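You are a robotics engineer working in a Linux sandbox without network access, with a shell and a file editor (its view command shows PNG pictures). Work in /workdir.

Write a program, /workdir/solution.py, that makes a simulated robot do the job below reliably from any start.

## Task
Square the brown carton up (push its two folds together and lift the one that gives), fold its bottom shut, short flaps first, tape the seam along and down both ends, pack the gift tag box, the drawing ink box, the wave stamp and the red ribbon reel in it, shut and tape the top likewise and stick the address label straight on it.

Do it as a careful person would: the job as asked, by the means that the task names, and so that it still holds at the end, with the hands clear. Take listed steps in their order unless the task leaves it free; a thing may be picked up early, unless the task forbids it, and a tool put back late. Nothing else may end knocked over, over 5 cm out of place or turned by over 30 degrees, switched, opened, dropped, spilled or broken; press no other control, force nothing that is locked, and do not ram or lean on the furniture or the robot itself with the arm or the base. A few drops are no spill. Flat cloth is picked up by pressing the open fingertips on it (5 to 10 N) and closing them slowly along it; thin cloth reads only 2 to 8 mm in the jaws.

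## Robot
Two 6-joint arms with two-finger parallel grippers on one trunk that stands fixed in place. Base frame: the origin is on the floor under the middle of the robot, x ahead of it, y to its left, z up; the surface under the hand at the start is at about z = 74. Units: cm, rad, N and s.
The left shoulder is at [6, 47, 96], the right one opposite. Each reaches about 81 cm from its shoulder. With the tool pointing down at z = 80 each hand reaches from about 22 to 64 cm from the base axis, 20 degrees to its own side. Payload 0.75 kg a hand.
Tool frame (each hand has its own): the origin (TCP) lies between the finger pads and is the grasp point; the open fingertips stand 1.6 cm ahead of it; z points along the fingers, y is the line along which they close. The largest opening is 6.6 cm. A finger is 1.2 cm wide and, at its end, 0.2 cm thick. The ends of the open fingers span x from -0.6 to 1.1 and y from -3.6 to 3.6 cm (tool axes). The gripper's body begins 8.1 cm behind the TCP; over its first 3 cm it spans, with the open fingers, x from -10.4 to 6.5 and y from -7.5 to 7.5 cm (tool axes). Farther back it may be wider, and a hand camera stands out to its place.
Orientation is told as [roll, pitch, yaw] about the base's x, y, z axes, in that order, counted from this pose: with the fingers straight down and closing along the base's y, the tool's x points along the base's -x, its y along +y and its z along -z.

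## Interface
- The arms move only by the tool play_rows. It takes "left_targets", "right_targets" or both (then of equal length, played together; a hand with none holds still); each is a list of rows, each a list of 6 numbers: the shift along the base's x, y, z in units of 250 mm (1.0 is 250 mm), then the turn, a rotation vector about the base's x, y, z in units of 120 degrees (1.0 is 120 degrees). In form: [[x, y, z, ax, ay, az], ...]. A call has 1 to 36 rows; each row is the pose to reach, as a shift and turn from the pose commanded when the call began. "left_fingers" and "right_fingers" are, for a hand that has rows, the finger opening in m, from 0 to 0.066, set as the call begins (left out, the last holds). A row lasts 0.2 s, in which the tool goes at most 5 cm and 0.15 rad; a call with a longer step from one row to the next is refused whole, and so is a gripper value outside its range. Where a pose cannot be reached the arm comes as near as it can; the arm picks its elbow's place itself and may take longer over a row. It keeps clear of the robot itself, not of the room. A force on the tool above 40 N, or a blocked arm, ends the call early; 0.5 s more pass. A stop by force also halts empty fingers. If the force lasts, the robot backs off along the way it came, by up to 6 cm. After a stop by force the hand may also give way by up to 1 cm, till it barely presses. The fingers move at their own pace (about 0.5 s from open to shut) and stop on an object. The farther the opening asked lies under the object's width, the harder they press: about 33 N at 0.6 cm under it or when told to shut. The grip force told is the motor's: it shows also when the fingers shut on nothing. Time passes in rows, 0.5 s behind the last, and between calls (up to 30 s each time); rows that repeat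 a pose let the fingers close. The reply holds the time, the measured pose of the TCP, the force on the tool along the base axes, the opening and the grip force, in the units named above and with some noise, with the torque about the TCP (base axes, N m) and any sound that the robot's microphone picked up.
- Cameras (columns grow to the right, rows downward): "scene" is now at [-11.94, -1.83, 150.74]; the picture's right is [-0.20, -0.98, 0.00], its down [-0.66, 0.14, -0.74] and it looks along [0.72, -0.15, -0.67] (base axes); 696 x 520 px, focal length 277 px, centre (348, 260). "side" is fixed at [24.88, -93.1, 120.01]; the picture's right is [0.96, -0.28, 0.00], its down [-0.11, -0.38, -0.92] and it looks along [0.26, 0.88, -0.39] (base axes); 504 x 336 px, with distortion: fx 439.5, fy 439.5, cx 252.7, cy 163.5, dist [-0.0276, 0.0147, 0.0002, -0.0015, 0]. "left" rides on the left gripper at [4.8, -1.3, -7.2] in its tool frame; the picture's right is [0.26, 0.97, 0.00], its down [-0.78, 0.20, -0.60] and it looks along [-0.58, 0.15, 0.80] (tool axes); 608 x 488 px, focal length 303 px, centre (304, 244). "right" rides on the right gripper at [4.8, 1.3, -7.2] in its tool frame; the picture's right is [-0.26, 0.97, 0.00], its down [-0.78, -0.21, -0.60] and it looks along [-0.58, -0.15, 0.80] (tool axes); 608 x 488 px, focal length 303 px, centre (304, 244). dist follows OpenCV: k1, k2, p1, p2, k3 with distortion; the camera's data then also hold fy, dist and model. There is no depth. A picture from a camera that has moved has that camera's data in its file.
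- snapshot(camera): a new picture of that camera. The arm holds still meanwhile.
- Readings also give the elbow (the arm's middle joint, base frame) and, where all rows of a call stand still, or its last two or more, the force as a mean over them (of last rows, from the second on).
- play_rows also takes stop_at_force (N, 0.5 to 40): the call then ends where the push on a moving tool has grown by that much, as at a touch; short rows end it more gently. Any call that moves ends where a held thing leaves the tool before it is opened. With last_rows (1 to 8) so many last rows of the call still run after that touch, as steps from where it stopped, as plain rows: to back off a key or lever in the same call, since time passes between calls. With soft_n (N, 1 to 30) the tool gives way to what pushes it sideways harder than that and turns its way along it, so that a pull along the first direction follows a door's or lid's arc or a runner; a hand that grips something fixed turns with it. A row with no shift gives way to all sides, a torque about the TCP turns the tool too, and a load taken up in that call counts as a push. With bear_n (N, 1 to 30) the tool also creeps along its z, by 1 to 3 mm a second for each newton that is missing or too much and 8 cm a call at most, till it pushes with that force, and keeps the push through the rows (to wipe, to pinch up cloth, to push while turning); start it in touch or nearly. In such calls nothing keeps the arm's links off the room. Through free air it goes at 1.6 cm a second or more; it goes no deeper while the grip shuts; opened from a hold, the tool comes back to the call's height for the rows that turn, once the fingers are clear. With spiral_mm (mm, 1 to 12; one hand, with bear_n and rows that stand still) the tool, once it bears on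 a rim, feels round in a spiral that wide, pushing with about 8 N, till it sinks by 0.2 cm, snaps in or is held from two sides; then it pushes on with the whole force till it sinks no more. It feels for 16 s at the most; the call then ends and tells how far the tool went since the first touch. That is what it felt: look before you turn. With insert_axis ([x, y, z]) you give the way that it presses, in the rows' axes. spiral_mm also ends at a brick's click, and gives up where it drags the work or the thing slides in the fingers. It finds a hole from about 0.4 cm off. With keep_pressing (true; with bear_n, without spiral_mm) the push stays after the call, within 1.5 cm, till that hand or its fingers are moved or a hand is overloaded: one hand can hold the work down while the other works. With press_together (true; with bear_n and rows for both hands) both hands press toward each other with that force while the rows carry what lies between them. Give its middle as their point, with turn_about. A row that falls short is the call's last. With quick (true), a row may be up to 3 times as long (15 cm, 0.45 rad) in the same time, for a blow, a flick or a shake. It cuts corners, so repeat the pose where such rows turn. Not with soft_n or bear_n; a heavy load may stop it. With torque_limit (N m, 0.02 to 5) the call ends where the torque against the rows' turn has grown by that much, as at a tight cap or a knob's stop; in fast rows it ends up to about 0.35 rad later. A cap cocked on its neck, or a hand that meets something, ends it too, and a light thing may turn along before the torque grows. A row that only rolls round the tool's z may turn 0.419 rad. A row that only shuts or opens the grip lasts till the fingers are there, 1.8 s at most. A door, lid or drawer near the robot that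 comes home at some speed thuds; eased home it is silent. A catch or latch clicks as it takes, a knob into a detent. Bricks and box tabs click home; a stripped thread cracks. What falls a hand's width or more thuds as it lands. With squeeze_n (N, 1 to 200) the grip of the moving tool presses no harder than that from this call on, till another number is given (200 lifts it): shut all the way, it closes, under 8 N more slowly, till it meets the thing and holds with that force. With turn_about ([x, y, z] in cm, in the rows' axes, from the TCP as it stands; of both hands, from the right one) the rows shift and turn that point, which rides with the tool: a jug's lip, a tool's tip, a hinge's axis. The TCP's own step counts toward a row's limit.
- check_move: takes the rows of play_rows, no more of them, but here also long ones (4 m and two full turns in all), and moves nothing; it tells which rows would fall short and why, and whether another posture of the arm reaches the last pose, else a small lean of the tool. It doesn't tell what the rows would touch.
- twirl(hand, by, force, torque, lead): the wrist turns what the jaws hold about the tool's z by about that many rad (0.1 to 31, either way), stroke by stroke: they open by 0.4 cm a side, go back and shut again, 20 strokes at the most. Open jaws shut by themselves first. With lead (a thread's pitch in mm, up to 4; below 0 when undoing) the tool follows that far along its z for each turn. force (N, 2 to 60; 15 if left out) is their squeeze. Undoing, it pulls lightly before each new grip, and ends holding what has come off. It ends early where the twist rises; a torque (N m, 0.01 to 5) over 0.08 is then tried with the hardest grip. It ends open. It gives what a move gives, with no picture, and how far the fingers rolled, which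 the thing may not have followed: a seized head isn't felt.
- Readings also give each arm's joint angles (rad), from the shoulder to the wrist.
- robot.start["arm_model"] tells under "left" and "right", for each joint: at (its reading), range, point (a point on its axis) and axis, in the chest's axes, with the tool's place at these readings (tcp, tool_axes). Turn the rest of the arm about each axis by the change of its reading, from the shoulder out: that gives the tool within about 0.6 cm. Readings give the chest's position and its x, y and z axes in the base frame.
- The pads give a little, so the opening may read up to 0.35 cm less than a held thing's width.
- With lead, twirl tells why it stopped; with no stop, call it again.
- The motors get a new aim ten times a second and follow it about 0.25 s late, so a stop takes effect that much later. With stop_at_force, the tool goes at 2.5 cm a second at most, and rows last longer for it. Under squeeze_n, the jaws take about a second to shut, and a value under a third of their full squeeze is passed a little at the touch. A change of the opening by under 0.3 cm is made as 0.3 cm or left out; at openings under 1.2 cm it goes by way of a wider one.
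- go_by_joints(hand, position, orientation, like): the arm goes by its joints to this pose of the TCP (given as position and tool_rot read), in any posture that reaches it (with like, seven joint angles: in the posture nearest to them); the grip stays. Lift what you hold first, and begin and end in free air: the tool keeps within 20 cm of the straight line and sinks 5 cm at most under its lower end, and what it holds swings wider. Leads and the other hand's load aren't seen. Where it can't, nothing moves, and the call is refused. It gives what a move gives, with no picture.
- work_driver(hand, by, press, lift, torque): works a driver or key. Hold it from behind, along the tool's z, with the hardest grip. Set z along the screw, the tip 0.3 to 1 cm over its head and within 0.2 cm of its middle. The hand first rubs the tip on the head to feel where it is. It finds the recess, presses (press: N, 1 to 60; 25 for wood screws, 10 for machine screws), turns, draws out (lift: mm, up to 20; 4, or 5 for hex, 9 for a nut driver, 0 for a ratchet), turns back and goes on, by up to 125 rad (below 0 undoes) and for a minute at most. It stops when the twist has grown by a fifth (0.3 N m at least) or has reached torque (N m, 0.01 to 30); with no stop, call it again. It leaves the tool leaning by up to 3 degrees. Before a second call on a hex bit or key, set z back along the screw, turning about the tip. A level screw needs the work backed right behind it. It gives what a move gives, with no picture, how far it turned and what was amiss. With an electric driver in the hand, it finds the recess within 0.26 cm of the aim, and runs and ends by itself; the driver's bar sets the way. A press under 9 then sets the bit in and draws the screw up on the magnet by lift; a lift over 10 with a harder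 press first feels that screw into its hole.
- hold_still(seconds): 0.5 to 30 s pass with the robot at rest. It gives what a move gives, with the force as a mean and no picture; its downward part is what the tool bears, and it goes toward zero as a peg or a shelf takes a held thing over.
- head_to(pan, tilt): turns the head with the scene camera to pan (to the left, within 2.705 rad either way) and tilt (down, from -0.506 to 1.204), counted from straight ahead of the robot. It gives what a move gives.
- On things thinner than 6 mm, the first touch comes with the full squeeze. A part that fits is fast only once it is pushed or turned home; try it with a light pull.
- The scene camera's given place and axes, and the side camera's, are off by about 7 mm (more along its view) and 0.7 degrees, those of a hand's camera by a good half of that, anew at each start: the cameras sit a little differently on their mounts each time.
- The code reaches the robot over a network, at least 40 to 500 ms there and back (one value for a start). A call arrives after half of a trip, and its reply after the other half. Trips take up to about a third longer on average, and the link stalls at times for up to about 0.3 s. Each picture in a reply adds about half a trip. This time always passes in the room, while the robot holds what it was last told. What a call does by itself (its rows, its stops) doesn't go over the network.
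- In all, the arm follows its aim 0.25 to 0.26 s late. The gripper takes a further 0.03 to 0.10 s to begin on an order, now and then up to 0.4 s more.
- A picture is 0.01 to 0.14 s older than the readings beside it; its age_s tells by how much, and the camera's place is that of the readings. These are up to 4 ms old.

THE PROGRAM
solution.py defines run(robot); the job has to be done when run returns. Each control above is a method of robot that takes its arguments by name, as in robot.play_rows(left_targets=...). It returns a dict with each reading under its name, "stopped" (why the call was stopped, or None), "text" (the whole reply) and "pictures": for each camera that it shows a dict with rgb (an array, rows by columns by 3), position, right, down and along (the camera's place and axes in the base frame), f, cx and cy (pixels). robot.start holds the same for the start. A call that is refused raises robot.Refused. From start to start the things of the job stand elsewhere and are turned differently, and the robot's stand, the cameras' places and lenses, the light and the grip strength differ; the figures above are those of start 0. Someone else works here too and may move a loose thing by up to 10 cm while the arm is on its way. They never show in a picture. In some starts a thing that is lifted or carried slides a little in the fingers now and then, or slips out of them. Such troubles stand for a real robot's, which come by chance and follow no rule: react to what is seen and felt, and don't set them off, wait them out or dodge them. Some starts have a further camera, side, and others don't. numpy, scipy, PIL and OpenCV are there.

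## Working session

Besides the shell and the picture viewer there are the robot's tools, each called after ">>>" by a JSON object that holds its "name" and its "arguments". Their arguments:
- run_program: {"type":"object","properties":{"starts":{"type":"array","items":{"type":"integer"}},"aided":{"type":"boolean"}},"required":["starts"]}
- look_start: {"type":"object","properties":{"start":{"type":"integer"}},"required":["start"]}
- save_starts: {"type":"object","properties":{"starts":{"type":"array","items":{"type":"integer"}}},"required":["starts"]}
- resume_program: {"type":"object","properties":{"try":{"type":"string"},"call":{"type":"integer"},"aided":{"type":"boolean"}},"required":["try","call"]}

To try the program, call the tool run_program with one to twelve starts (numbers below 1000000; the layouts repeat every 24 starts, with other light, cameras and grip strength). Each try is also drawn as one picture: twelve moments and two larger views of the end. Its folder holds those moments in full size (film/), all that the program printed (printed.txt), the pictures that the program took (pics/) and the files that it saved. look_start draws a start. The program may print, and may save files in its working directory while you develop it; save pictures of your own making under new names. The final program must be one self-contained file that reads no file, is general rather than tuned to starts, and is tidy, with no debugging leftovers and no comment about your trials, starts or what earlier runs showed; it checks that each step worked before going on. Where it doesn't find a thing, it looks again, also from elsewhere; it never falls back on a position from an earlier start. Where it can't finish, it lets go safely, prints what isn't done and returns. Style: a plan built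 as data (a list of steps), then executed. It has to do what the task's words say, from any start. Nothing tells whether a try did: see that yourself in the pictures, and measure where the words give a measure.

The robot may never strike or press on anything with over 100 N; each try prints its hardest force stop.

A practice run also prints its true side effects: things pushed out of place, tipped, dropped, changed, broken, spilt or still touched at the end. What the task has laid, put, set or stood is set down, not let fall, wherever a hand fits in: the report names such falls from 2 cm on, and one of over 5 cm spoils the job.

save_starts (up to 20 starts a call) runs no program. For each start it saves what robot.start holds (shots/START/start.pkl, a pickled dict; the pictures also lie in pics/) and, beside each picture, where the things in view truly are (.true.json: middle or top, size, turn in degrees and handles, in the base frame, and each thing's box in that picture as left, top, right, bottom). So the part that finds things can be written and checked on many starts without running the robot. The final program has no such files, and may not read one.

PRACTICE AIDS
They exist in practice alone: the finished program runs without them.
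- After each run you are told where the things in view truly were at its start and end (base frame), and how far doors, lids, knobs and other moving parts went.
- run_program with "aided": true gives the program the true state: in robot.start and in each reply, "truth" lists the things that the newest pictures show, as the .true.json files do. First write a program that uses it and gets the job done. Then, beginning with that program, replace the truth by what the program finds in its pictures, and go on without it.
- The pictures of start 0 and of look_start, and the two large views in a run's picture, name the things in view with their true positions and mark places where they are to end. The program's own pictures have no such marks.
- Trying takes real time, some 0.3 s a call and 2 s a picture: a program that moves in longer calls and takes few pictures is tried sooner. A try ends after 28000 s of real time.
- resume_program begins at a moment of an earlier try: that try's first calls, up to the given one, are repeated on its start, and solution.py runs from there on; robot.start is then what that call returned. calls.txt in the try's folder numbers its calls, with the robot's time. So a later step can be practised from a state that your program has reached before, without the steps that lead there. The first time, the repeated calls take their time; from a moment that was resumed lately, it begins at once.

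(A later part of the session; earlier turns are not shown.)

```bash
cd /workdir; cat src/h_tape.py
```

```text
# ---------------------------------------------------------------- taping

ROLLER = vec(23.5, -3.2, 0)
ROLL, TAPE_WIDTH = vec(12.45, 2.7, 0), 4.8
# The roller's way, counted from the middle of the carton's top: (along, up, lean of the gun, push along, push up).
TO_FAR_END = [(15, -3, 4, 0, 0), (14.5, -6, 0, 0, 0)]
UP_FAR_END = [(11.6, -6, 0, -6, 0), (11.6, -4, 3, -6, 0), (11.6, -2, 6, -6, 0)]
OVER_FAR_EDGE = [(11.6, 0, 9, -5, 0), (11.7, 2, 12, 0, 0), (8.8, 2, 17, 0, 0)]
ONTO_TOP = [(8.4, 1.3, 18, 0, -6), (7, 1.3, 21, 0, -9), (5.3, 1.3, 24, 0, -9)]
ALONG_TOP = [(2, 1.3, 30, 0, -9), (-1.5, 1.3, 36, 0, -9), (-5, 1.3, 42, 0, -9), (-7.5, 1.3, 45, 0, -9)]
TO_NEAR_EDGE = [(-9, 1.3, 47, 0, -9), (-10.3, 1.3, 48, 0, -9)]
OVER_NEAR_EDGE = [(-12.8, 0.8, 51, 0, 0), (-12.9, -0.5, 53, 0, 0)]
ONTO_NEAR_END = [(-11.6, -0.5, 55, 5.5, 0), (-11.6, -1.6, 57, 5.5, 0), (-11.6, -3, 59, 5.5, 0)]
DOWN_NEAR_END = [(-11.6, -4.4, 61, 5.5, 0), (-11.6, -5.8, 61, 5.5, 0)]
CUT = [(-11.6, -5.8, 46, 4, 0), (-11.6, -5.8, 36, 4, 0), (-11.8, -5.8, 30, 4, 0), (-12, -5.8, 24, 5, 0)]
# Behind the near end, the scene camera takes the gun to be this much farther to the right than it is.
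NEAR_END_PARALLAX = 0.9
TOP_SPOTS = [(along, 0) for along in np.linspace(-9, 8, 10)]


def roller_at(box, along, up):
    return box.top + box.along * along + UP * up


def gun_at(job, along, up, lean, across=0.0):
    """The tool pose that puts the gun's roller there."""
    box = job.box
    x, y = box.along * sind(lean) - UP * cosd(lean), box.along * cosd(lean) + UP * sind(lean)
    axes = np.column_stack([x, y, np.cross(x, y)])
    return roller_at(box, along, up) + box.across * across + axes @ (job.gun_hold[0] - ROLLER), axes @ job.gun_hold[1]


def gun_axes(job):
    return job.right.pose[1] @ job.gun_hold[1].T


def on_gun(job, points):
    """Where points of the held gun are."""
    return job.right.pose[0] + (points - job.gun_hold[0]) @ gun_axes(job).T


def sight_gun(job, shift_spread, bank_spread):
    """See how far the hand is off to the side and how far the gun has turned in it; returns how many of its parts were seen."""
    picture, axes = job.look(), gun_axes(job)
    view = (picture.eye - on_gun(job, ROLL)) @ axes
    facing = [level(heading_of(view) + turn) for turn in range(-60, 61, 15)]
    parts = [('tape', TAPE_WIDTH, [ROLL + way * 5.3 for way in facing])]
    if abs(view[0]) < 1.8 * abs(view[1]):
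        parts += [('tape', TAPE_WIDTH, [ROLLER + way * 1.2 for way in facing]),
                  ('blue', 2.8 + 2.1 * abs(view[2] / view[1]), [vec(x, 0, 0) for x in np.arange(-4.5, 2)])]
    rows = []
    for paint, width, points in parts:
        seen = [(point[0], offset) for point in points
                if (offset := band_offset(picture, paint, on_gun(job, point), axes[:, 2], width)) is not None and abs(offset) < 5 * shift_spread]
        if seen:
            x, offset = np.median(seen, 0)
            rows.append((1, math.radians(x - job.gun_hold[0][0]), offset))
            log('    part', paint, x, len(seen), offset)
    table = np.array(rows + [(0.3 / shift_spread, 0, 0), (0, 0.3 / bank_spread, 0)])
    shift, bank = np.linalg.lstsq(table[:, :2], table[:, 2], rcond=None)[0]
    job.right.seen_off(axes[:, 2] * shift)
    job.gun_hold = job.gun_hold[0], rot_y(math.radians(bank)) @ job.gun_hold[1]
    tg(shift, bank)
    return len(rows)


def roll_tape(job, stages, feel=False, firmness=1.0):
    """Lead the roller along its way, in the middle by sight; returns how far off it ends.
    feel: the card is taken to be where the roller comes to bear.  firmness: a factor on the push along the carton."""
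    box, arm = job.box, job.right
    for along, up, lean, push_along, push_up in stages:
        aside = -NEAR_END_PARALLAX * (along < -11)
        job.move({'right': gun_at(job, along, up, lean, aside)}, speed=3.5, spin=0.3, hold=1,
                 push={'right': box.along * push_along * firmness + UP * (push_up + GUN_WEIGHT)})
        log('stage', along, up, lean, 'w', arm.width, len(job.heard))
        sight_gun(job, 0.3, 1.5)
        off = on_gun(job, ROLLER) - roller_at(box, along, up) - box.across * aside
        for way, push in ((box.across, 0), (box.along, push_along), (UP, push_up)):
            if not push:
                arm.trim = arm.trim - way * 0.6 * np.clip(off @ way, -1, 1)
            elif feel:
                arm.seen_off(-way * 0.7 * np.clip(off @ way, -1.2, 1.2))
    return off


def looks_raised(picture, box, flap, margin):
    """Does a long flap look more as if it were half open than shut?"""
    which = np.arange(4) == flap
    half_open, shut = (refine(picture, box_shape(box.middle[2]), vec(*box.middle[:2], box.heading, box.skew, *np.where(which, fold, 90)),
                              (1, 1, 3, 3, *which * 10)) for fold in (52, 90))
    log('raised?', flap, half_open.values[4 + flap], half_open.edges * 100, shut.edges * 100)
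    return half_open.values[4 + flap] < 70 and half_open.edges > shut.edges + margin


def hold_flaps(job):
    """Press both long flaps down with the open left hand; where it misses one, again and more to that side."""
    aside = 0.0
    for margin in (0.05, 0.07, 0.09, 0.11):
        box, floor = job.box, job.floor
        pose = tip_at(box.top - box.along * 4 + box.across * aside, aim(box.heading - 28, 45))
        job.travel({'left': [shifted(pose, UP * 7), pose]}, floor, {'left': WIDEST})
        job.settle('left')
        job.move({'left': shifted(pose, UP * 1.5)}, speed=5, push={'left': -UP * 7})
        job.move({'left': pose}, speed=3, hold=3, push={'left': -UP * 12})
        height = job.left.pose[0][2] - pose[0][2]
        log('held', height, job.left.force)
        if height > 1.6:
            raise Trouble('the flaps do not lie flat')
        job.left.seen_off(-UP * height)
        box.folds[:] = 90
        box, picture = find_box(job, park=()), job.look()
        raised = [flap for flap in (0, 1) if looks_raised(picture, box, flap, margin)]
        if not raised:
            return
        aside += 1.3 * ((0 in raised) - (1 in raised))
        job.floor = floor
        job.shift('left', UP * 7, speed=8, push={'left': NONE})
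    raise Trouble('a long flap is not held down')


def hold_at(job, along, across):
    """Shift the left hand to press elsewhere on the top."""
    box = job.box
    pose = job.left.within_reach(tip_at(box.top + box.along * along + box.across * across, aim(box.heading - 65, 55)))
    job.shift('left', UP * 2.5, speed=8, push={'left': NONE})
    job.move({'left': shifted(pose, UP * 2.5)}, fingers={'left': 0})
    job.settle('left')
    job.press({'left': pose}, 13)


def looseness(arm):
    """How much more the gun gives way in this grip than in the hardest one."""
    return 33 / np.clip(arm.squeeze, 18, 33) - 1


def pays_out(job, stages, **options):
    """Lead the roller on; True if the roll is heard paying out meanwhile."""
    job.heard = []
    roll_tape(job, stages, **options)
    return 'rip' in job.heard


def start_tape(job):
    """Set the tape's end on the far end wall and roll up it, more firmly each time, till the tape pays out all the way."""
    arm = job.right
    for spread in ((1.5, 5), (0.5, 2)):
        job.move({'right': gun_at(job, 15, 2, 12)}, speed=10)
        job.settle('right')
        if sight_gun(job, *spread) < 2:
            raise Trouble('the tape gun is not to be seen in the hand')
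    arm.bearing = (ROLLER - job.gun_hold[0]) @ job.gun_hold[1]
    for firmness in 1.3 * looseness(arm) + vec(1.1, 1.5, 1.9, 2.3):
        log('firmness', firmness, arm.squeeze)
        roll_tape(job, TO_FAR_END + UP_FAR_END[:1], firmness=firmness)
        if all([pays_out(job, [stage], firmness=firmness) for stage in UP_FAR_END[1:]]):
            return firmness
    raise Trouble('the tape does not stick')


def cross_far_edge(job, firmness):
    """Lift the roller onto the top; higher, if it stays behind the edge."""
    for _ in range(3):
        if roll_tape(job, OVER_FAR_EDGE, firmness=firmness) @ job.box.along < 1.5:
            return
        job.right.trim = NONE
        job.right.seen_off(-UP)
    raise Trouble('the roller does not come over the edge')


def cross_near_edge(job):
    """Set the roller on the near end just below the top; higher, if the roll is not heard paying out."""
    roll_tape(job, TO_NEAR_EDGE)
    job.right.seen_off(-(UP + job.box.along) * 2 * looseness(job.right))
    roll_tape(job, OVER_NEAR_EDGE)
    for _ in range(3):
        if pays_out(job, ONTO_NEAR_END, feel=True):
            return
        job.right.seen_off(-UP * 0.9)


def cut_tape(job):
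    """Lean the gun's blade into the tape till it is heard to part."""
    job.heard = []
    roll_tape(job, CUT[:-1])
    if 'snap' not in job.heard:
        roll_tape(job, CUT[-1:])
    job.move({'right': gun_at(job, -16.5, -5, 36, -NEAR_END_PARALLAX)}, speed=5, push={'right': UP * GUN_WEIGHT})
    job.right.bearing = NONE
    job.shift('right', UP * 12, speed=10)


def get_ready_to_tape(job):
    """Have the gun in the hand, and the carton where the gun reaches round its far end."""
    for force, reach in ((4, 57), (7, 57), (9, 57.5), (12, 58), (12, 58.5)):
        find_box(job)
        if is_placed(job, -9, -29, 4.5):
            take_gun(job)
            log('span', job.right.span(gun_at(job, *TO_FAR_END[0][:3])))
            if job.right.span(gun_at(job, *TO_FAR_END[0][:3])) < reach:
                return
        if job.right.load is not None:
            park_gun(job)
            find_box(job)
        slide(job, -10, -29, force)
    raise Trouble('the carton does not come into place')


def tape_seam(job):
    get_ready_to_tape(job)
    stages = (TO_FAR_END + UP_FAR_END + OVER_FAR_EDGE + ONTO_TOP + ALONG_TOP
              + TO_NEAR_EDGE + OVER_NEAR_EDGE + ONTO_NEAR_END + DOWN_NEAR_END + CUT)
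    job.travel({'right': [gun_at(job, 15, 0, 10, -16), gun_at(job, 15, 2, 12)] + [gun_at(job, *stage[:3]) for stage in stages]},
               LOW_FLOOR, push={'right': UP * GUN_WEIGHT})
    hold_flaps(job)
    cross_far_edge(job, start_tape(job))
    roll_tape(job, ONTO_TOP, feel=True)
    hold_at(job, 0, 5.2)
    roll_tape(job, ALONG_TOP, feel=True)
    hold_at(job, 1.7, 1.2)
    job.stay(['left'], 2, push={'left': -job.box.along * 3 - UP * 14})
    cross_near_edge(job)
    roll_tape(job, DOWN_NEAR_END, feel=True)
    cut_tape(job)
    job.stay(['left'], 2, push={'left': NONE})
    job.shift('left', UP * 3, speed=8)
    job.park('left')


def seam_hues(picture, box, spots):
    """For each spot (along, up) of the carton's middle line, the hues to its one side, on it and to its other side."""
    offsets = np.add.outer((-5, 0, 5), np.linspace(-0.7, 0.7, 5))[..., None] * box.across
    return np.array([sample(picture.hue, picture.project(roller_at(box, *spot) + offsets)).mean(1) for spot in spots])


def bare_spots(picture, box, spots):
    """Those spots that are not yellower than the card to both sides."""
    blues = seam_hues(picture, box, spots)[..., 1]
    log('blues', *[round(100 * (middle - min(left, right))) for left, middle, right in blues])
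    return [spot for spot, (left, middle, right) in zip(spots, blues) if middle > min(left, right) - 0.12]


def far_end_redness(job):
    """How much redder than the card beside it the middle of the far end is, as the right hand's camera sees it."""
    box = job.box
    lookouts = {(along, across): [(roller_at(box, along, 5) + box.across * across, aim(box.heading + turn, tilt))]
                for along, across, turn, tilt in ((16, -8, 140, 25), (15, -10, 130, 28), (14, -12, 120, 32))}
    job.travel({'right': lookouts[easiest(job.right, lookouts)]}, job.floor, {'right': WIDEST})
    reds = seam_hues(job.look('right'), box, [(LENGTH / 2 + BOARD, up) for up in (-1.5, -2.2, -2.9)])[..., 0]
    log('reds', *[round(100 * (middle - max(left, right)), 1) for left, middle, right in reds])
    return np.mean([middle - max(left, right) for left, middle, right in reds])


def check_tape(job, put_away):
    """The tape has to lie along the seam and reach down both ends; if it does not, tape once more."""
    for depth, redness in ((5.0, 0.02), (3.2, 0.01), (3.2, 0.0)):
        box, picture = find_box(job), job.look()
        near_end = [(-LENGTH / 2 - BOARD, -depth + above) for above in (0, 0.7, 1.5)]
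        if all(len(bare_spots(picture, box, spots)) <= 1 for spots in (TOP_SPOTS, near_end)) and far_end_redness(job) > redness:
            return
        tape_seam(job)
        put_away(job)
    raise Trouble('the tape did not cover the seam')


# ---------------------------------------------------------------- turning the carton over

PIVOT = 3.4


def by_sides(pivot, heading, turn=0, clear=0.0):
    """Both hands at the carton's long walls, the right one turned so far about the line between them."""
    leftward, half = level(heading + 90), WIDTH / 2 + BOARD + clear
    askew = np.interp(heading, (-29, -8), (1, 0))
    return {'right': tip_at(pivot - leftward * half, aim(heading + 90, 90, 180 - turn) @ rot_y(math.radians(-17 * cosd(turn)))),
            'left': tip_at(pivot + leftward * half, aim(heading - 81 + 24 * askew, 72 - 16 * askew))}


def squeeze(heading, force):
    return {'right': level(heading + 90) * force, 'left': -level(heading + 90) * force}


def take_sides(job, pivot, turn, onward, width, force):
    heading = job.box.heading
    job.travel(each_hand([by_sides(pivot + UP * 5, heading, turn, 5), by_sides(pivot, heading, turn)] + onward), job.floor, {'left': 0, 'right': width})
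    job.move(by_sides(pivot, heading, turn, 3), speed=8)
    job.settle(*HANDS)
    job.move(by_sides(pivot, heading, turn, 0.3), speed=4)
    job.move(by_sides(pivot, heading, turn), hold=4, push=squeeze(heading, force))
    arms('squeezed')


def leave_sides(job, pivot, turn):
    job.move(by_sides(pivot, job.box.heading, turn, 1), hold=2, push=dict.fromkeys(HANDS, NONE))
    job.move(by_sides(pivot + UP * 3, job.box.heading, turn, 5), speed=8)


def slide(job, y, heading, force):
    """Slide the carton between both hands."""
    box = job.box
    shift, turn = at_height(work_spot(job, y) - box.middle, 0), heading - box.heading
    pivot, roll = (box.middle - UP * 2, 0) if box.on_flaps else (box.top - UP * 1.5, 180)
    stages = [(pivot + shift * share, box.heading + turn * share, roll) for share in (1 / 3, 2 / 3, 1)]
    take_sides(job, pivot, roll, [by_sides(*stage) for stage in stages], WIDEST, force)
    for stage in stages:
        job.move(by_sides(*stage), speed=6, push=squeeze(stage[1], force))
    arms('slid')
    box.middle, box.heading = box.middle + shift, heading
    leave_sides(job, pivot + shift, roll)


def slide_box(job, y, heading):
    for force, slack in ((4, 2.5), (7, 2.5), (9, 3.5), (9, 4.5), (12, 4.5), (12, 4.5)):
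        box = find_box(job)
        if norm(work_spot(job, y)[:2] - box.middle[:2]) < slack and abs(heading - box.heading) < 7:
            return
        slide(job, y, heading, force)
    raise Trouble('the carton does not come into place')


def rise_of(job, height):
    """How much higher the carton hangs than it stood, up to about this height."""
    picture, box = job.look(), job.box

    def shape(values):
        return [(paints, part + UP * values[3]) for paints, part in box_shape(box.middle[2])(vec(*values[:3], box.skew, *box.folds))]

    fits = [refine(picture, shape, vec(*box.middle[:2], box.heading, rise), (1, 1, 4, 3)) for rise in np.linspace(0, height, 4)]
    log('risen', *[(round(fit.values[3], 1), round(fit.edges * 100), round(fit.fill * 100)) for fit in fits]); tc()
    return max(fits, key=lambda fit: fit.edges * fit.fill).values[3]


def lift_box(job, height):
    """Take the carton between both hands, near its open end, and lift it; returns the point between the hands."""
    for force in (11, 14, 17):
        slide_box(job, -15, -3)
        box = job.box
        pivot = box.middle - UP * PIVOT
        high = at_height(work_spot(job, -15), pivot[2] + height)
        carry = [by_sides(pivot + UP * height, box.heading)] + [by_sides(high, box.heading, turn) for turn in range(0, 181, 15)]
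        take_sides(job, pivot, 0, carry + [by_sides(at_height(high, ON_BOTTOM + PIVOT), box.heading, 180)], 4, force)
        job.move(carry[0], speed=6)
        if rise_of(job, height) > height / 2:
            job.move(carry[1], speed=6)
            return high
        job.move(by_sides(pivot, box.heading), speed=5)
        leave_sides(job, pivot, 0)
    raise Trouble('the carton slips between the hands')


def turn_over(job):
    """Turn the carton between both hands onto its taped bottom; its weight helps."""
    if job.box.on_flaps:
        high, heading, skew = lift_box(job, 7.3), job.box.heading, job.box.skew
        low = at_height(high, ON_BOTTOM + PIVOT)
        job.move(each_hand([by_sides(high, heading, turn) for turn in range(15, 181, 15)] + [by_sides(low + UP * 3, heading, 180)]), speed=7)
        job.move(by_sides(low - UP * 0.3, heading, 180), speed=4, hold=1)
        job.box, job.floor = Box(at_height(low, ON_BOTTOM), heading, -skew), ON_BOTTOM + 15
        leave_sides(job, low, 180)
    box = find_box(job)
    bottom_up = Box(at_height(box.middle, ON_FLAPS), box.heading, -box.skew, np.full(4, 90.0))
    if len(bare_spots(job.look(), bottom_up, TOP_SPOTS)) < len(TOP_SPOTS) / 3:
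        job.box = bottom_up
        raise Trouble('the carton has not turned over')


# ---------------------------------------------------------------- packing

def spread_flaps(job):
    """Bend the long flaps outward, out of the hand's way."""
    for _ in range(3):
        box = find_box(job)
        if max(box.folds[:2]) < -15:
            return
        outward = {'left': box.across, 'right': -box.across}

        def hands(out, up):
            return {hand: tip_at(box.middle + outward[hand] * ((WIDTH + BOARD) / 2 + out) + UP * (LONG_HINGE + up),
                                 aim(heading_of(-outward[hand]) + 25 * (hand == 'left'), 40)) for hand in HANDS}

        way = [hands(*stage) for stage in ((-2.7, 5.2), (0, 5.2), (2.5, 4.5), (3.7, 3.6), (4.3, 2.9))]
        job.travel(each_hand([hands(-2.7, 10.5)] + way), job.floor, {'left': 0, 'right': 5})
        job.settle(*HANDS)
        job.move(way[0], speed=6)
        job.move(each_hand(way[1:]), speed=4, hold=6, push={hand: outward[hand] * 3 - UP * 2 for hand in HANDS})
        job.move(hands(1, 11), push=dict.fromkeys(HANDS, NONE))
        box.folds[:2] = -28
    raise Trouble('the long flaps do not stay spread')


def lies_inside(job, goods):
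    """Look down into the carton for the paint that tells a thing."""
    box = job.box
    job.travel({'right': (box.top + UP * 12, aim(box.heading + 90, -5))}, job.floor, {'right': WIDEST})
    picture = job.look('right')
    paints = ' '.join(sorted(set(goods.lies[goods.lie][1].split()) - {'card', 'rubber', 'white'}))
    floor = placed(cuboid(np.arange(-9, 9, 0.5), np.arange(-6, 6, 0.5), (goods.size[2],)), vec(*box.middle[:2], box.heading), TABLE + 2 * BOARD)
    log('inside', goods.name, *[(other.name[:4], round(sample(picture.paint(' '.join(sorted(set(other.lies[other.lie][1].split()) - {'card', 'white'}))), picture.project(floor)[None]).sum() / 4, 1)) for other in job.goods], ti(goods.name))
    return sample(picture.paint(paints), picture.project(floor)[None]).sum() / 4 > 1.5


def pack(job, name, along, across, slant, beyond):
    """Set a thing down in the carton.  slant: how far the hand leans toward the end where the thing goes."""
    goods = next(goods for goods in job.goods if goods.name == name)
    box, arm = find_box(job), job.right
    if goods.place is None and lies_inside(job, goods):
        return
    for _ in range(5):
        if pick(job, 'right', goods, tilts=(22,), beyonds=(beyond,)):
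            break
        move_one(job, HANDS, [goods])
    else:
        raise Trouble(f'the right hand cannot get at the {goods.name}')
    axes = about(box.across, -slant) @ aim(heading_of(box.across * across), 22)
    foot = TABLE + 2 * BOARD - (arm.load @ axes[2]).min()

    def pose(share, z):
        return at_height(box.middle, z) + box.along * along * share + box.across * across, axes

    job.travel({'right': [pose(0.7, box.top[2] + 11), pose(1, foot)]}, job.floor)
    job.settle('right')
    check_unmoved(job)
    job.move({'right': pose(0.7, foot + 5)}, speed=8)
    job.settle('right')
    job.move({'right': pose(1, foot + 3.5)}, speed=5)
    check_hold(job, 'right')
    job.lower('right', pose(1, foot - 0.5))
    arms('in', ['right'])
    arm.load, job.held['right'] = None, None
    job.grip('right', min(WIDEST, arm.width + 1.2), 3)
    job.move({'right': [pose(1, arm.goal[0][2] + 2), pose(0.7, arm.goal[0][2] + 5), pose(0.7, box.top[2] + 10)]}, speed=8)
    if not lies_inside(job, goods) and search_goods(job, goods):
        raise Trouble(f'the {goods.name} lies beside the carton')


# ---------------------------------------------------------------- the label

LABEL_ASIDE = 2.4


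def shut_shape(values):
    """The taped carton.  Parameters: x, y, heading, height of its top."""
    a, b = LENGTH / 2 + BOARD, WIDTH / 2 + BOARD
    return [('card tape', placed(cuboid((-a, a), (-b, b), (-2 * HALF_HEIGHT, 0)), values, values[3]))]


def sheet_shape(values):
    """The label in the air.  Parameters: the middle of its near edge, then its heading, slope and bank."""
    axes = Rotation.from_euler('ZYX', values[3:], degrees=True).as_matrix()
    return [('white', values[:3] + cuboid((0, 11.4), (-3.8, 3.8), (0,)) @ axes.T)]


def label_over(box, above, ahead):
    return tip_at(box.top + box.across * LABEL_ASIDE + box.along * (ahead - 4.6) + UP * above, aim(box.heading, 70, -90))


def is_on_feeder(job, picture):
    sheet = placed(cuboid(np.arange(-5, 5.1, 0.5), np.arange(-3, 3.1, 0.5), (0,)), job.label, LABEL_HEIGHT)
    log('white', sample(picture.paint('white'), picture.project(sheet)[None]).mean() * 100, ti('address label'))
    return sample(picture.paint('white'), picture.project(sheet)[None]).mean() > 0.25


def take_label(job):
    """Pinch the label's free edge and peel it off the feeder."""
    arm = job.left
    seen = find_label(job.look(), job.label, 12)
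    job.label = job.label if seen is None else seen
    edge, heading = at_height(job.label, LABEL_HEIGHT) - level(job.label[2]) * 5.7, job.label[2]

    def pose(back, above):
        return edge - level(heading) * (0.4 + back) + UP * (1.1 + above), aim(heading, 70, -90)

    job.travel({'left': [pose(6, 1.4), pose(0, 0), pose(11, 14), label_over(job.box, 10, 1.5)]}, job.floor, {'left': 3})
    for back, above, slack in ((6, 1.4, 2.5), (3, 0, 1)):
        job.move({'left': pose(back, above)}, speed=6)
        job.settle('left')
        fit = refine(job.look('left'), sheet_shape, vec(*edge, heading, 0, 0), (2, 2, 1, 6, 4, 4), slack=slack, on_dark=True)
        log('label', fit.values - vec(*edge, heading, 0, 0), fit.edges, fit.fill, fit.shown, ti('address label'))
        if not fit.good:
            raise Trouble('the label is not to be seen from the hand')
        edge, heading = fit.values[:3], fit.values[3]
    for back, above in ((0, 0), (0.3, 0.3), (0.6, 0.3)):
        job.move({'left': pose(back, above)}, speed=4)
        job.settle('left', within=0.15)
        job.grip('left', 0, 5, squeeze_n=200)
        arms('pinch', ['left'])
        if arm.width < 0.12:
            break
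        job.grip('left', 3)
    else:
        job.move({'left': pose(6, 1.4)}, speed=6)
        raise Trouble('more than the label is in the fingers')
    job.move({'left': [pose(7.4, 5.2), pose(11, 7)]}, speed=4)
    job.move({'left': pose(11, 14)}, speed=6)
    if is_on_feeder(job, job.look('left')):
        raise Trouble('the label is still on the feeder')


def dab(box, along, across):
    return tip_at(box.top + box.along * along + box.across * across, aim(box.heading + 70, 18))


def lay_label(job):
    """Lower the label, far end first, onto the top as the left camera sees it; the right hand holds it while the left one lets go."""
    box = seen = find_box(job, park=('right',))
    job.move({'left': label_over(box, 10, 1.5)}, speed=10)
    job.settle('left')
    fit = refine(job.look('left'), shut_shape, vec(*box.middle[:2], box.heading, box.top[2]), (1.5, 1.5, 4, 1), slack=2.5)
    if fit.edges > 0.5:
        seen = Box(vec(*fit.values[:2], fit.values[3] - HALF_HEIGHT), fit.values[2])
    log('over', seen.middle - box.middle, seen.heading - box.heading, fit.edges, ti('address label'))
    job.move({'left': label_over(seen, 7.5, 1.5)}, speed=5)
    job.settle('left')
    job.move({'left': [label_over(seen, *stage) for stage in ((6, 1.5), (4.5, 1), (3, 0.5), (1.5, 0.1), (0.7, 0))]}, speed=4, hold=1)
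    spot = dab(box, 2, LABEL_ASIDE)
    job.travel({'right': [shifted(spot, UP * 3), spot]}, job.floor + 3, {'right': 0})
    job.settle('right')
    job.press({'right': spot}, 6)
    job.grip('left', 1.2)
    job.move({'left': [label_over(seen, *stage) for stage in ((1, -2), (1.5, -6), (9, -8))]}, speed=4)
    job.shift('right', UP * 3, speed=6, push={'right': NONE})


def label_on_box(job):
    """How far along and across the top the label lies, and how far it is turned."""
    box = find_box(job)
    place = find_label(job.look(), vec(*box.top[:2], box.heading, box.top[2] + 0.1), 8)
    if place is None:
        raise Trouble('the label is not on the carton')
    off = at_height(place - np.append(box.top, 0), 0)
    log('on box', off @ box.along, off @ box.across, wrap(place[2] - box.heading, 180), ti('address label'))
    return off @ box.along, off @ box.across, wrap(place[2] - box.heading, 180)


def press_label(job):
    along, across, _ = label_on_box(job)
    spots = [dab(job.box, along + x, across + y) for x, y in ((-1.5, 0), (-4.4, 0), (-4.4, 2.4), (0, 2.4), (4.4, 2.4), (4.4, -2.4), (0, -2.4), (-4.4, -2.4))]
    job.travel({'right': [shifted(spots[0], UP * 3)] + spots}, job.floor, {'right': 0})
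    job.settle('right')
    job.press({'right': spots[0]}, 6)
    for spot in spots[1:]:
        job.shift('right', UP * 1.8, speed=6, push={'right': NONE})
        job.move({'right': shifted(spot, UP * 1.8)}, speed=8)
        job.move({'right': spot}, speed=4, hold=2, push={'right': -UP * 6})
    job.shift('right', UP * 3, speed=6, push={'right': NONE})


def check_label(job):
    if abs(label_on_box(job)[2]) > 8:
        raise Trouble('the label does not lie straight')
```

```bash
cd /workdir; cat src/e_job.py; cat dev/strip.py; cat dev/far.py
```

```text
# ---------------------------------------------------------------- looking

HEAD = dict(pan=-0.3, tilt=0.9)
PARK = {'left': (vec(31, 27, 103), aim(-30, 15)), 'right': (vec(34, -52, 103), aim(0, 15))}
LOW_FLOOR = 83.0


def remounted(view, mount):
    """A camera's (eye, axes), shifted and turned on its mount."""
    return view[0] + view[1] @ mount[:3], view[1] @ exp_rot(np.radians(mount[3:]))


def carried(view, first, last):
    """A camera's (eye, axes) after the hand that bears it has gone from one pose to another."""
    turn = last[1] @ first[1].T
    return last[0] + turn @ (view[0] - first[0]), turn @ view[1]


class Job(Motion):
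    """The robot with all that it has found out so far."""

    def __init__(self, robot):
        super().__init__(robot)
        self.table_colours = {}
        self.mounts = dict.fromkeys(('scene', *HANDS), np.zeros(6))
        self.goods, self.held = [replace(goods) for goods in GOODS], dict.fromkeys(HANDS)
        self.edge = self.label = self.gun = self.gun_home = self.gun_grip = self.gun_hold = self.tube = self.box = None
        self.floor = LOW_FLOOR

    def look(self, camera='scene'):
        picture = Picture(self.robot.snapshot(camera=camera)['pictures'][camera], self.table_colours.get(camera))
        self.table_colours[camera] = picture.table
        picture.eye, picture.axes = remounted((picture.eye, picture.axes), self.mounts[camera])
        if camera in HANDS:
            arm = self.arms[camera]
            picture.eye, picture.axes = carried((picture.eye + arm.offset, picture.axes), arm.as_read(arm.joints), arm.pose)
            finger = np.vstack([cuboid((-0.7, 1.2), (-0.4, 0.6), (2.0,)), cuboid((-2.5, 2.6), (-1.2, 4.5), (-5,))]) + vec(0, arm.width / 2, 0)
            picture.hidden_only_by([arm.pose[0] + (finger * (1, side, 1)) @ arm.pose[1].T for side in (1, -1)])
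        if self.edge:
            picture.crop(self.edge)
        return picture

    def park(self, *hands):
        """Take these hands out of the view; one that arrives off its mark is told its pose anew."""
        hands = [hand for hand in hands or HANDS if gap(self.arms[hand].goal, PARK[hand])[0] > 1.5]
        if hands:
            self.travel({hand: PARK[hand] for hand in hands}, self.floor)
        for arm in map(self.arms.get, hands):
            if arm.load is None and gap(arm.pose, arm.goal)[0] > 0.45:
                self.by_joints(arm, arm.goal, arm.joints)


def front_edge(picture):
    """The x at which the table top begins."""
    xs, ys = np.meshgrid(np.arange(20, 46, 0.25), np.arange(-60, 15, 1.0), indexing='ij')
    top = sample(picture.paint('table'), picture.project(np.dstack([xs, ys, np.full_like(xs, TABLE)]))) > 0.5
    begins = np.array([top[i:i + 8].all(0) & ~top[i - 1] for i in range(4, len(top) - 8)])
    votes = np.convolve(begins.sum(1), np.ones(5), 'same')
    if votes.max() < 8:
        raise Trouble("the table's edge is not to be seen")
    return float(xs[4 + votes.argmax(), 0])


def fit_goods(picture, goods, guess, reach):
    turning = goods.period > 15
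    fit = locate(picture, goods.shape, guess, reach, range(0, goods.period, 15), (2, 2, 15 * turning, 0))
    return refine(picture, goods.shape, fit.values, (1, 1, 8 * turning, 0.4), slack=0.7) if picture.eye[2] < 115 else fit


def find_goods(picture, goods, guess, reach):
    fit = fit_goods(picture, goods, guess, reach)
    return fit.values if fit.good else None


def find_gun(picture, guess, reach):
    fit = locate(picture, gun_shape, np.append(guess, GUN_MIDDLE), reach, range(-45, 46, 5), (2, 2, 6, 0))
    if picture.eye[2] < 115:
        fit = refine(picture, gun_shape, fit.values, (1, 1, 4, 0.5), slack=0.8)
    return fit.values[:3] if fit.good else None


def find_label(picture, guess, reach):
    fit = locate(picture, label_shape, guess, reach, range(-45, 46, 5), (2, 2, 8, 0), on_dark=True)
    return fit.values if fit.good and fit.edges > 0.7 else None


def find_flat_carton(picture):
    fit = locate(picture, tube_shape, vec(48, -14, 0, 2, TABLE), 18, range(-50, 51, 5), (2, 2, 6, 0, 0))
    return fit.values if fit.good else None


def views(job):
    """Pictures of the table from one place after the other."""
    job.park()
    yield job.look()
    for hand, x, y in (('left', 42, 10), ('right', 44, -50), ('right', 52, -20), ('left', 50, 20), ('left', 33, 10), ('right', 42, -78)):
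        heading = heading_of(vec(x, y, 0) - job.arms[hand].shoulder)
        job.travel({hand: (vec(x, y, 102), aim(heading, 10))}, job.floor, {hand: WIDEST})
        yield job.look(hand)
        yield job.look()
        job.park()


def survey(job):
    job.edge = job.tube = job.gun = job.label = None
    for goods in job.goods:
        goods.place = None
    for picture in views(job):
        if job.edge is None:
            job.edge = front_edge(picture)
            picture.crop(job.edge)
        if job.tube is None:
            job.tube = find_flat_carton(picture)
        if job.gun is None:
            job.gun = find_gun(picture, vec(44, -52, 5), 16)
        if job.label is None:
            job.label = find_label(picture, vec(61, 9, 0, LABEL_HEIGHT), 12)
        for goods in job.goods:
            if goods.place is None:
                goods.place = find_goods(picture, goods, vec(48, 0, 0, TABLE), 28)
        if all(found is not None for found in (job.tube, job.gun, job.label, *(goods.place for goods in job.goods))):
            return
    raise Trouble('not all things are to be seen')


# ---------------------------------------------------------------- calibration

# The joints read off in patterns that nearly cancel at the fingertips, and a little each by itself.
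MISREADINGS = np.radians([(-1.1, 0, 0, 3.5, 0, 0), (0, 0.4, -0.6, 0, 1.7, 0), (0, 0, 0, 0, 0, 2.2), *np.eye(6)[:3] * 0.35])
# Where the hands look from: x, y, z, heading, tilt.
LOOKOUTS = {'left': [(38, 8, 99, -35, 0), (38, -3, 95, -60, 20), (46, 6, 94, -90, 32), (30, -2, 95, -20, 20)],
            'right': [(38, -28, 99, 45, -5), (32, -24, 96, 0, 15), (46, -42, 95, 90, 25), (44, -12, 95, 55, 10)]}
# The unknowns: the three cameras' mounts, the two arms' misreadings, then the shift and turn of each thing.
MOUNT, MISREAD, THINGS = {'scene': slice(0, 6), 'left': slice(6, 12), 'right': slice(12, 18)}, {'left': slice(18, 24), 'right': slice(24, 30)}, 30


def sight(picture, camera, parts_of, arm=None):
    """A picture, and parts as it shows them if the unknowns have given values.  arm: the one that has carried the camera there."""
    joints, pose = (arm.joints, arm.pose) if arm else (None, None)
    ahead = [((part - picture.eye) @ picture.axes[:, 2]).min() > 3 for _, part in parts_of(np.zeros(60))]

    def shape(unknowns):
        eye, axes = remounted((picture.eye, picture.axes), unknowns[MOUNT[camera]])
        if arm:
            eye, axes = carried((eye, axes), pose, arm.chain(joints + unknowns[MISREAD[camera]] @ MISREADINGS)[0])
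        return [(names, picture.eye + (part - eye) @ axes @ picture.axes.T) for names, part in itertools.compress(parts_of(unknowns), ahead)]
    return picture, shape


def calibrate(job):
    """Find the things, and from how all cameras see them, how the joints misread and how the cameras sit."""
    job.robot.head_to(**HEAD)
    job.take_stock()
    survey(job)
    things = [(tube_shape, job.tube), (label_shape, job.label)] + [(goods.shape, goods.place) for goods in job.goods]

    def table_top(unknowns):
        return [part for (shape, place), by in zip(things, unknowns[THINGS:].reshape(-1, 3)) for part in shape(np.append(place[:3] + by, place[3:]))]

    job.park()
    sights = [sight(job.look(), 'scene', table_top)]
    for hand, arm in job.arms.items():
        for x, y, z, heading, tilt in LOOKOUTS[hand]:
            job.travel({hand: (vec(x, y, z), aim(heading, tilt))}, LOW_FLOOR + 5, {hand: WIDEST})
            job.stay([hand], 1)
            picture = job.look(hand)
            sights.append(sight(picture, hand, table_top, arm))
        fingers = fingertip_parts(arm.pose, arm.width)
        sights.append(sight(picture, hand, lambda _, parts=fingers: parts))
        job.park()
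    spread = np.r_[0.5, 0.5, 1, 0.5, 0.5, 0.5, np.tile((0.3, 0.3, 0.5, 0.3, 0.3, 0.3), 2), np.ones(12), np.tile((3, 3, 5), len(things))]
    unknowns, shares = adjust(sights, 0 * spread, spread, (8, 6, 5, 4, 3, 2, 1.2, 0.7, 0.4, 0.2))
    for camera in job.mounts:
        job.mounts[camera] = job.mounts[camera] + unknowns[MOUNT[camera]]
    for hand, arm in job.arms.items():
        change = unknowns[MISREAD[hand]] @ MISREADINGS
        arm.misread, arm.joints = arm.misread + change, arm.joints + change
        arm.pose = arm.chain(arm.joints)[0]
    job.take_stock()
    log('calib', *[np.degrees(arm.misread) for arm in job.arms.values()], [round(edges * 100) for edges, _ in shares])
    if np.median([edges for edges, _ in shares]) < 0.6:
        raise Trouble('the pictures do not agree')
    survey(job)
import re,sys
out=[]
for line in open('/workdir/solution.py').read().split('\n'):
    if re.match(r'\s*(log|arms|tc|tg)\(', line): continue
    out.append(line)
s='\n'.join(out)
assert not re.search(r'(?<![\w.])(log|tc|tg|ti|arms)\(|SPY', s), re.findall(r'.*(?<![\w.])(?:log|tc|tg|ti|arms)\(.*', s)
open('/workdir/solution.py','w').write(s)
_fer = far_end_redness
def far_end_redness(job):
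    _fer(job); box = job.box
    for along, across, turn, tilt in ((15, -10, 130, 28), (14, -12, 120, 32)):
        try: job.travel({'right': [(roller_at(box, along, 5) + box.across * across, aim(box.heading + turn, tilt))]}, job.floor, {'right': WIDEST}); job.look('right')
        except Trouble as e: log('lookout', e)
    return 1
```

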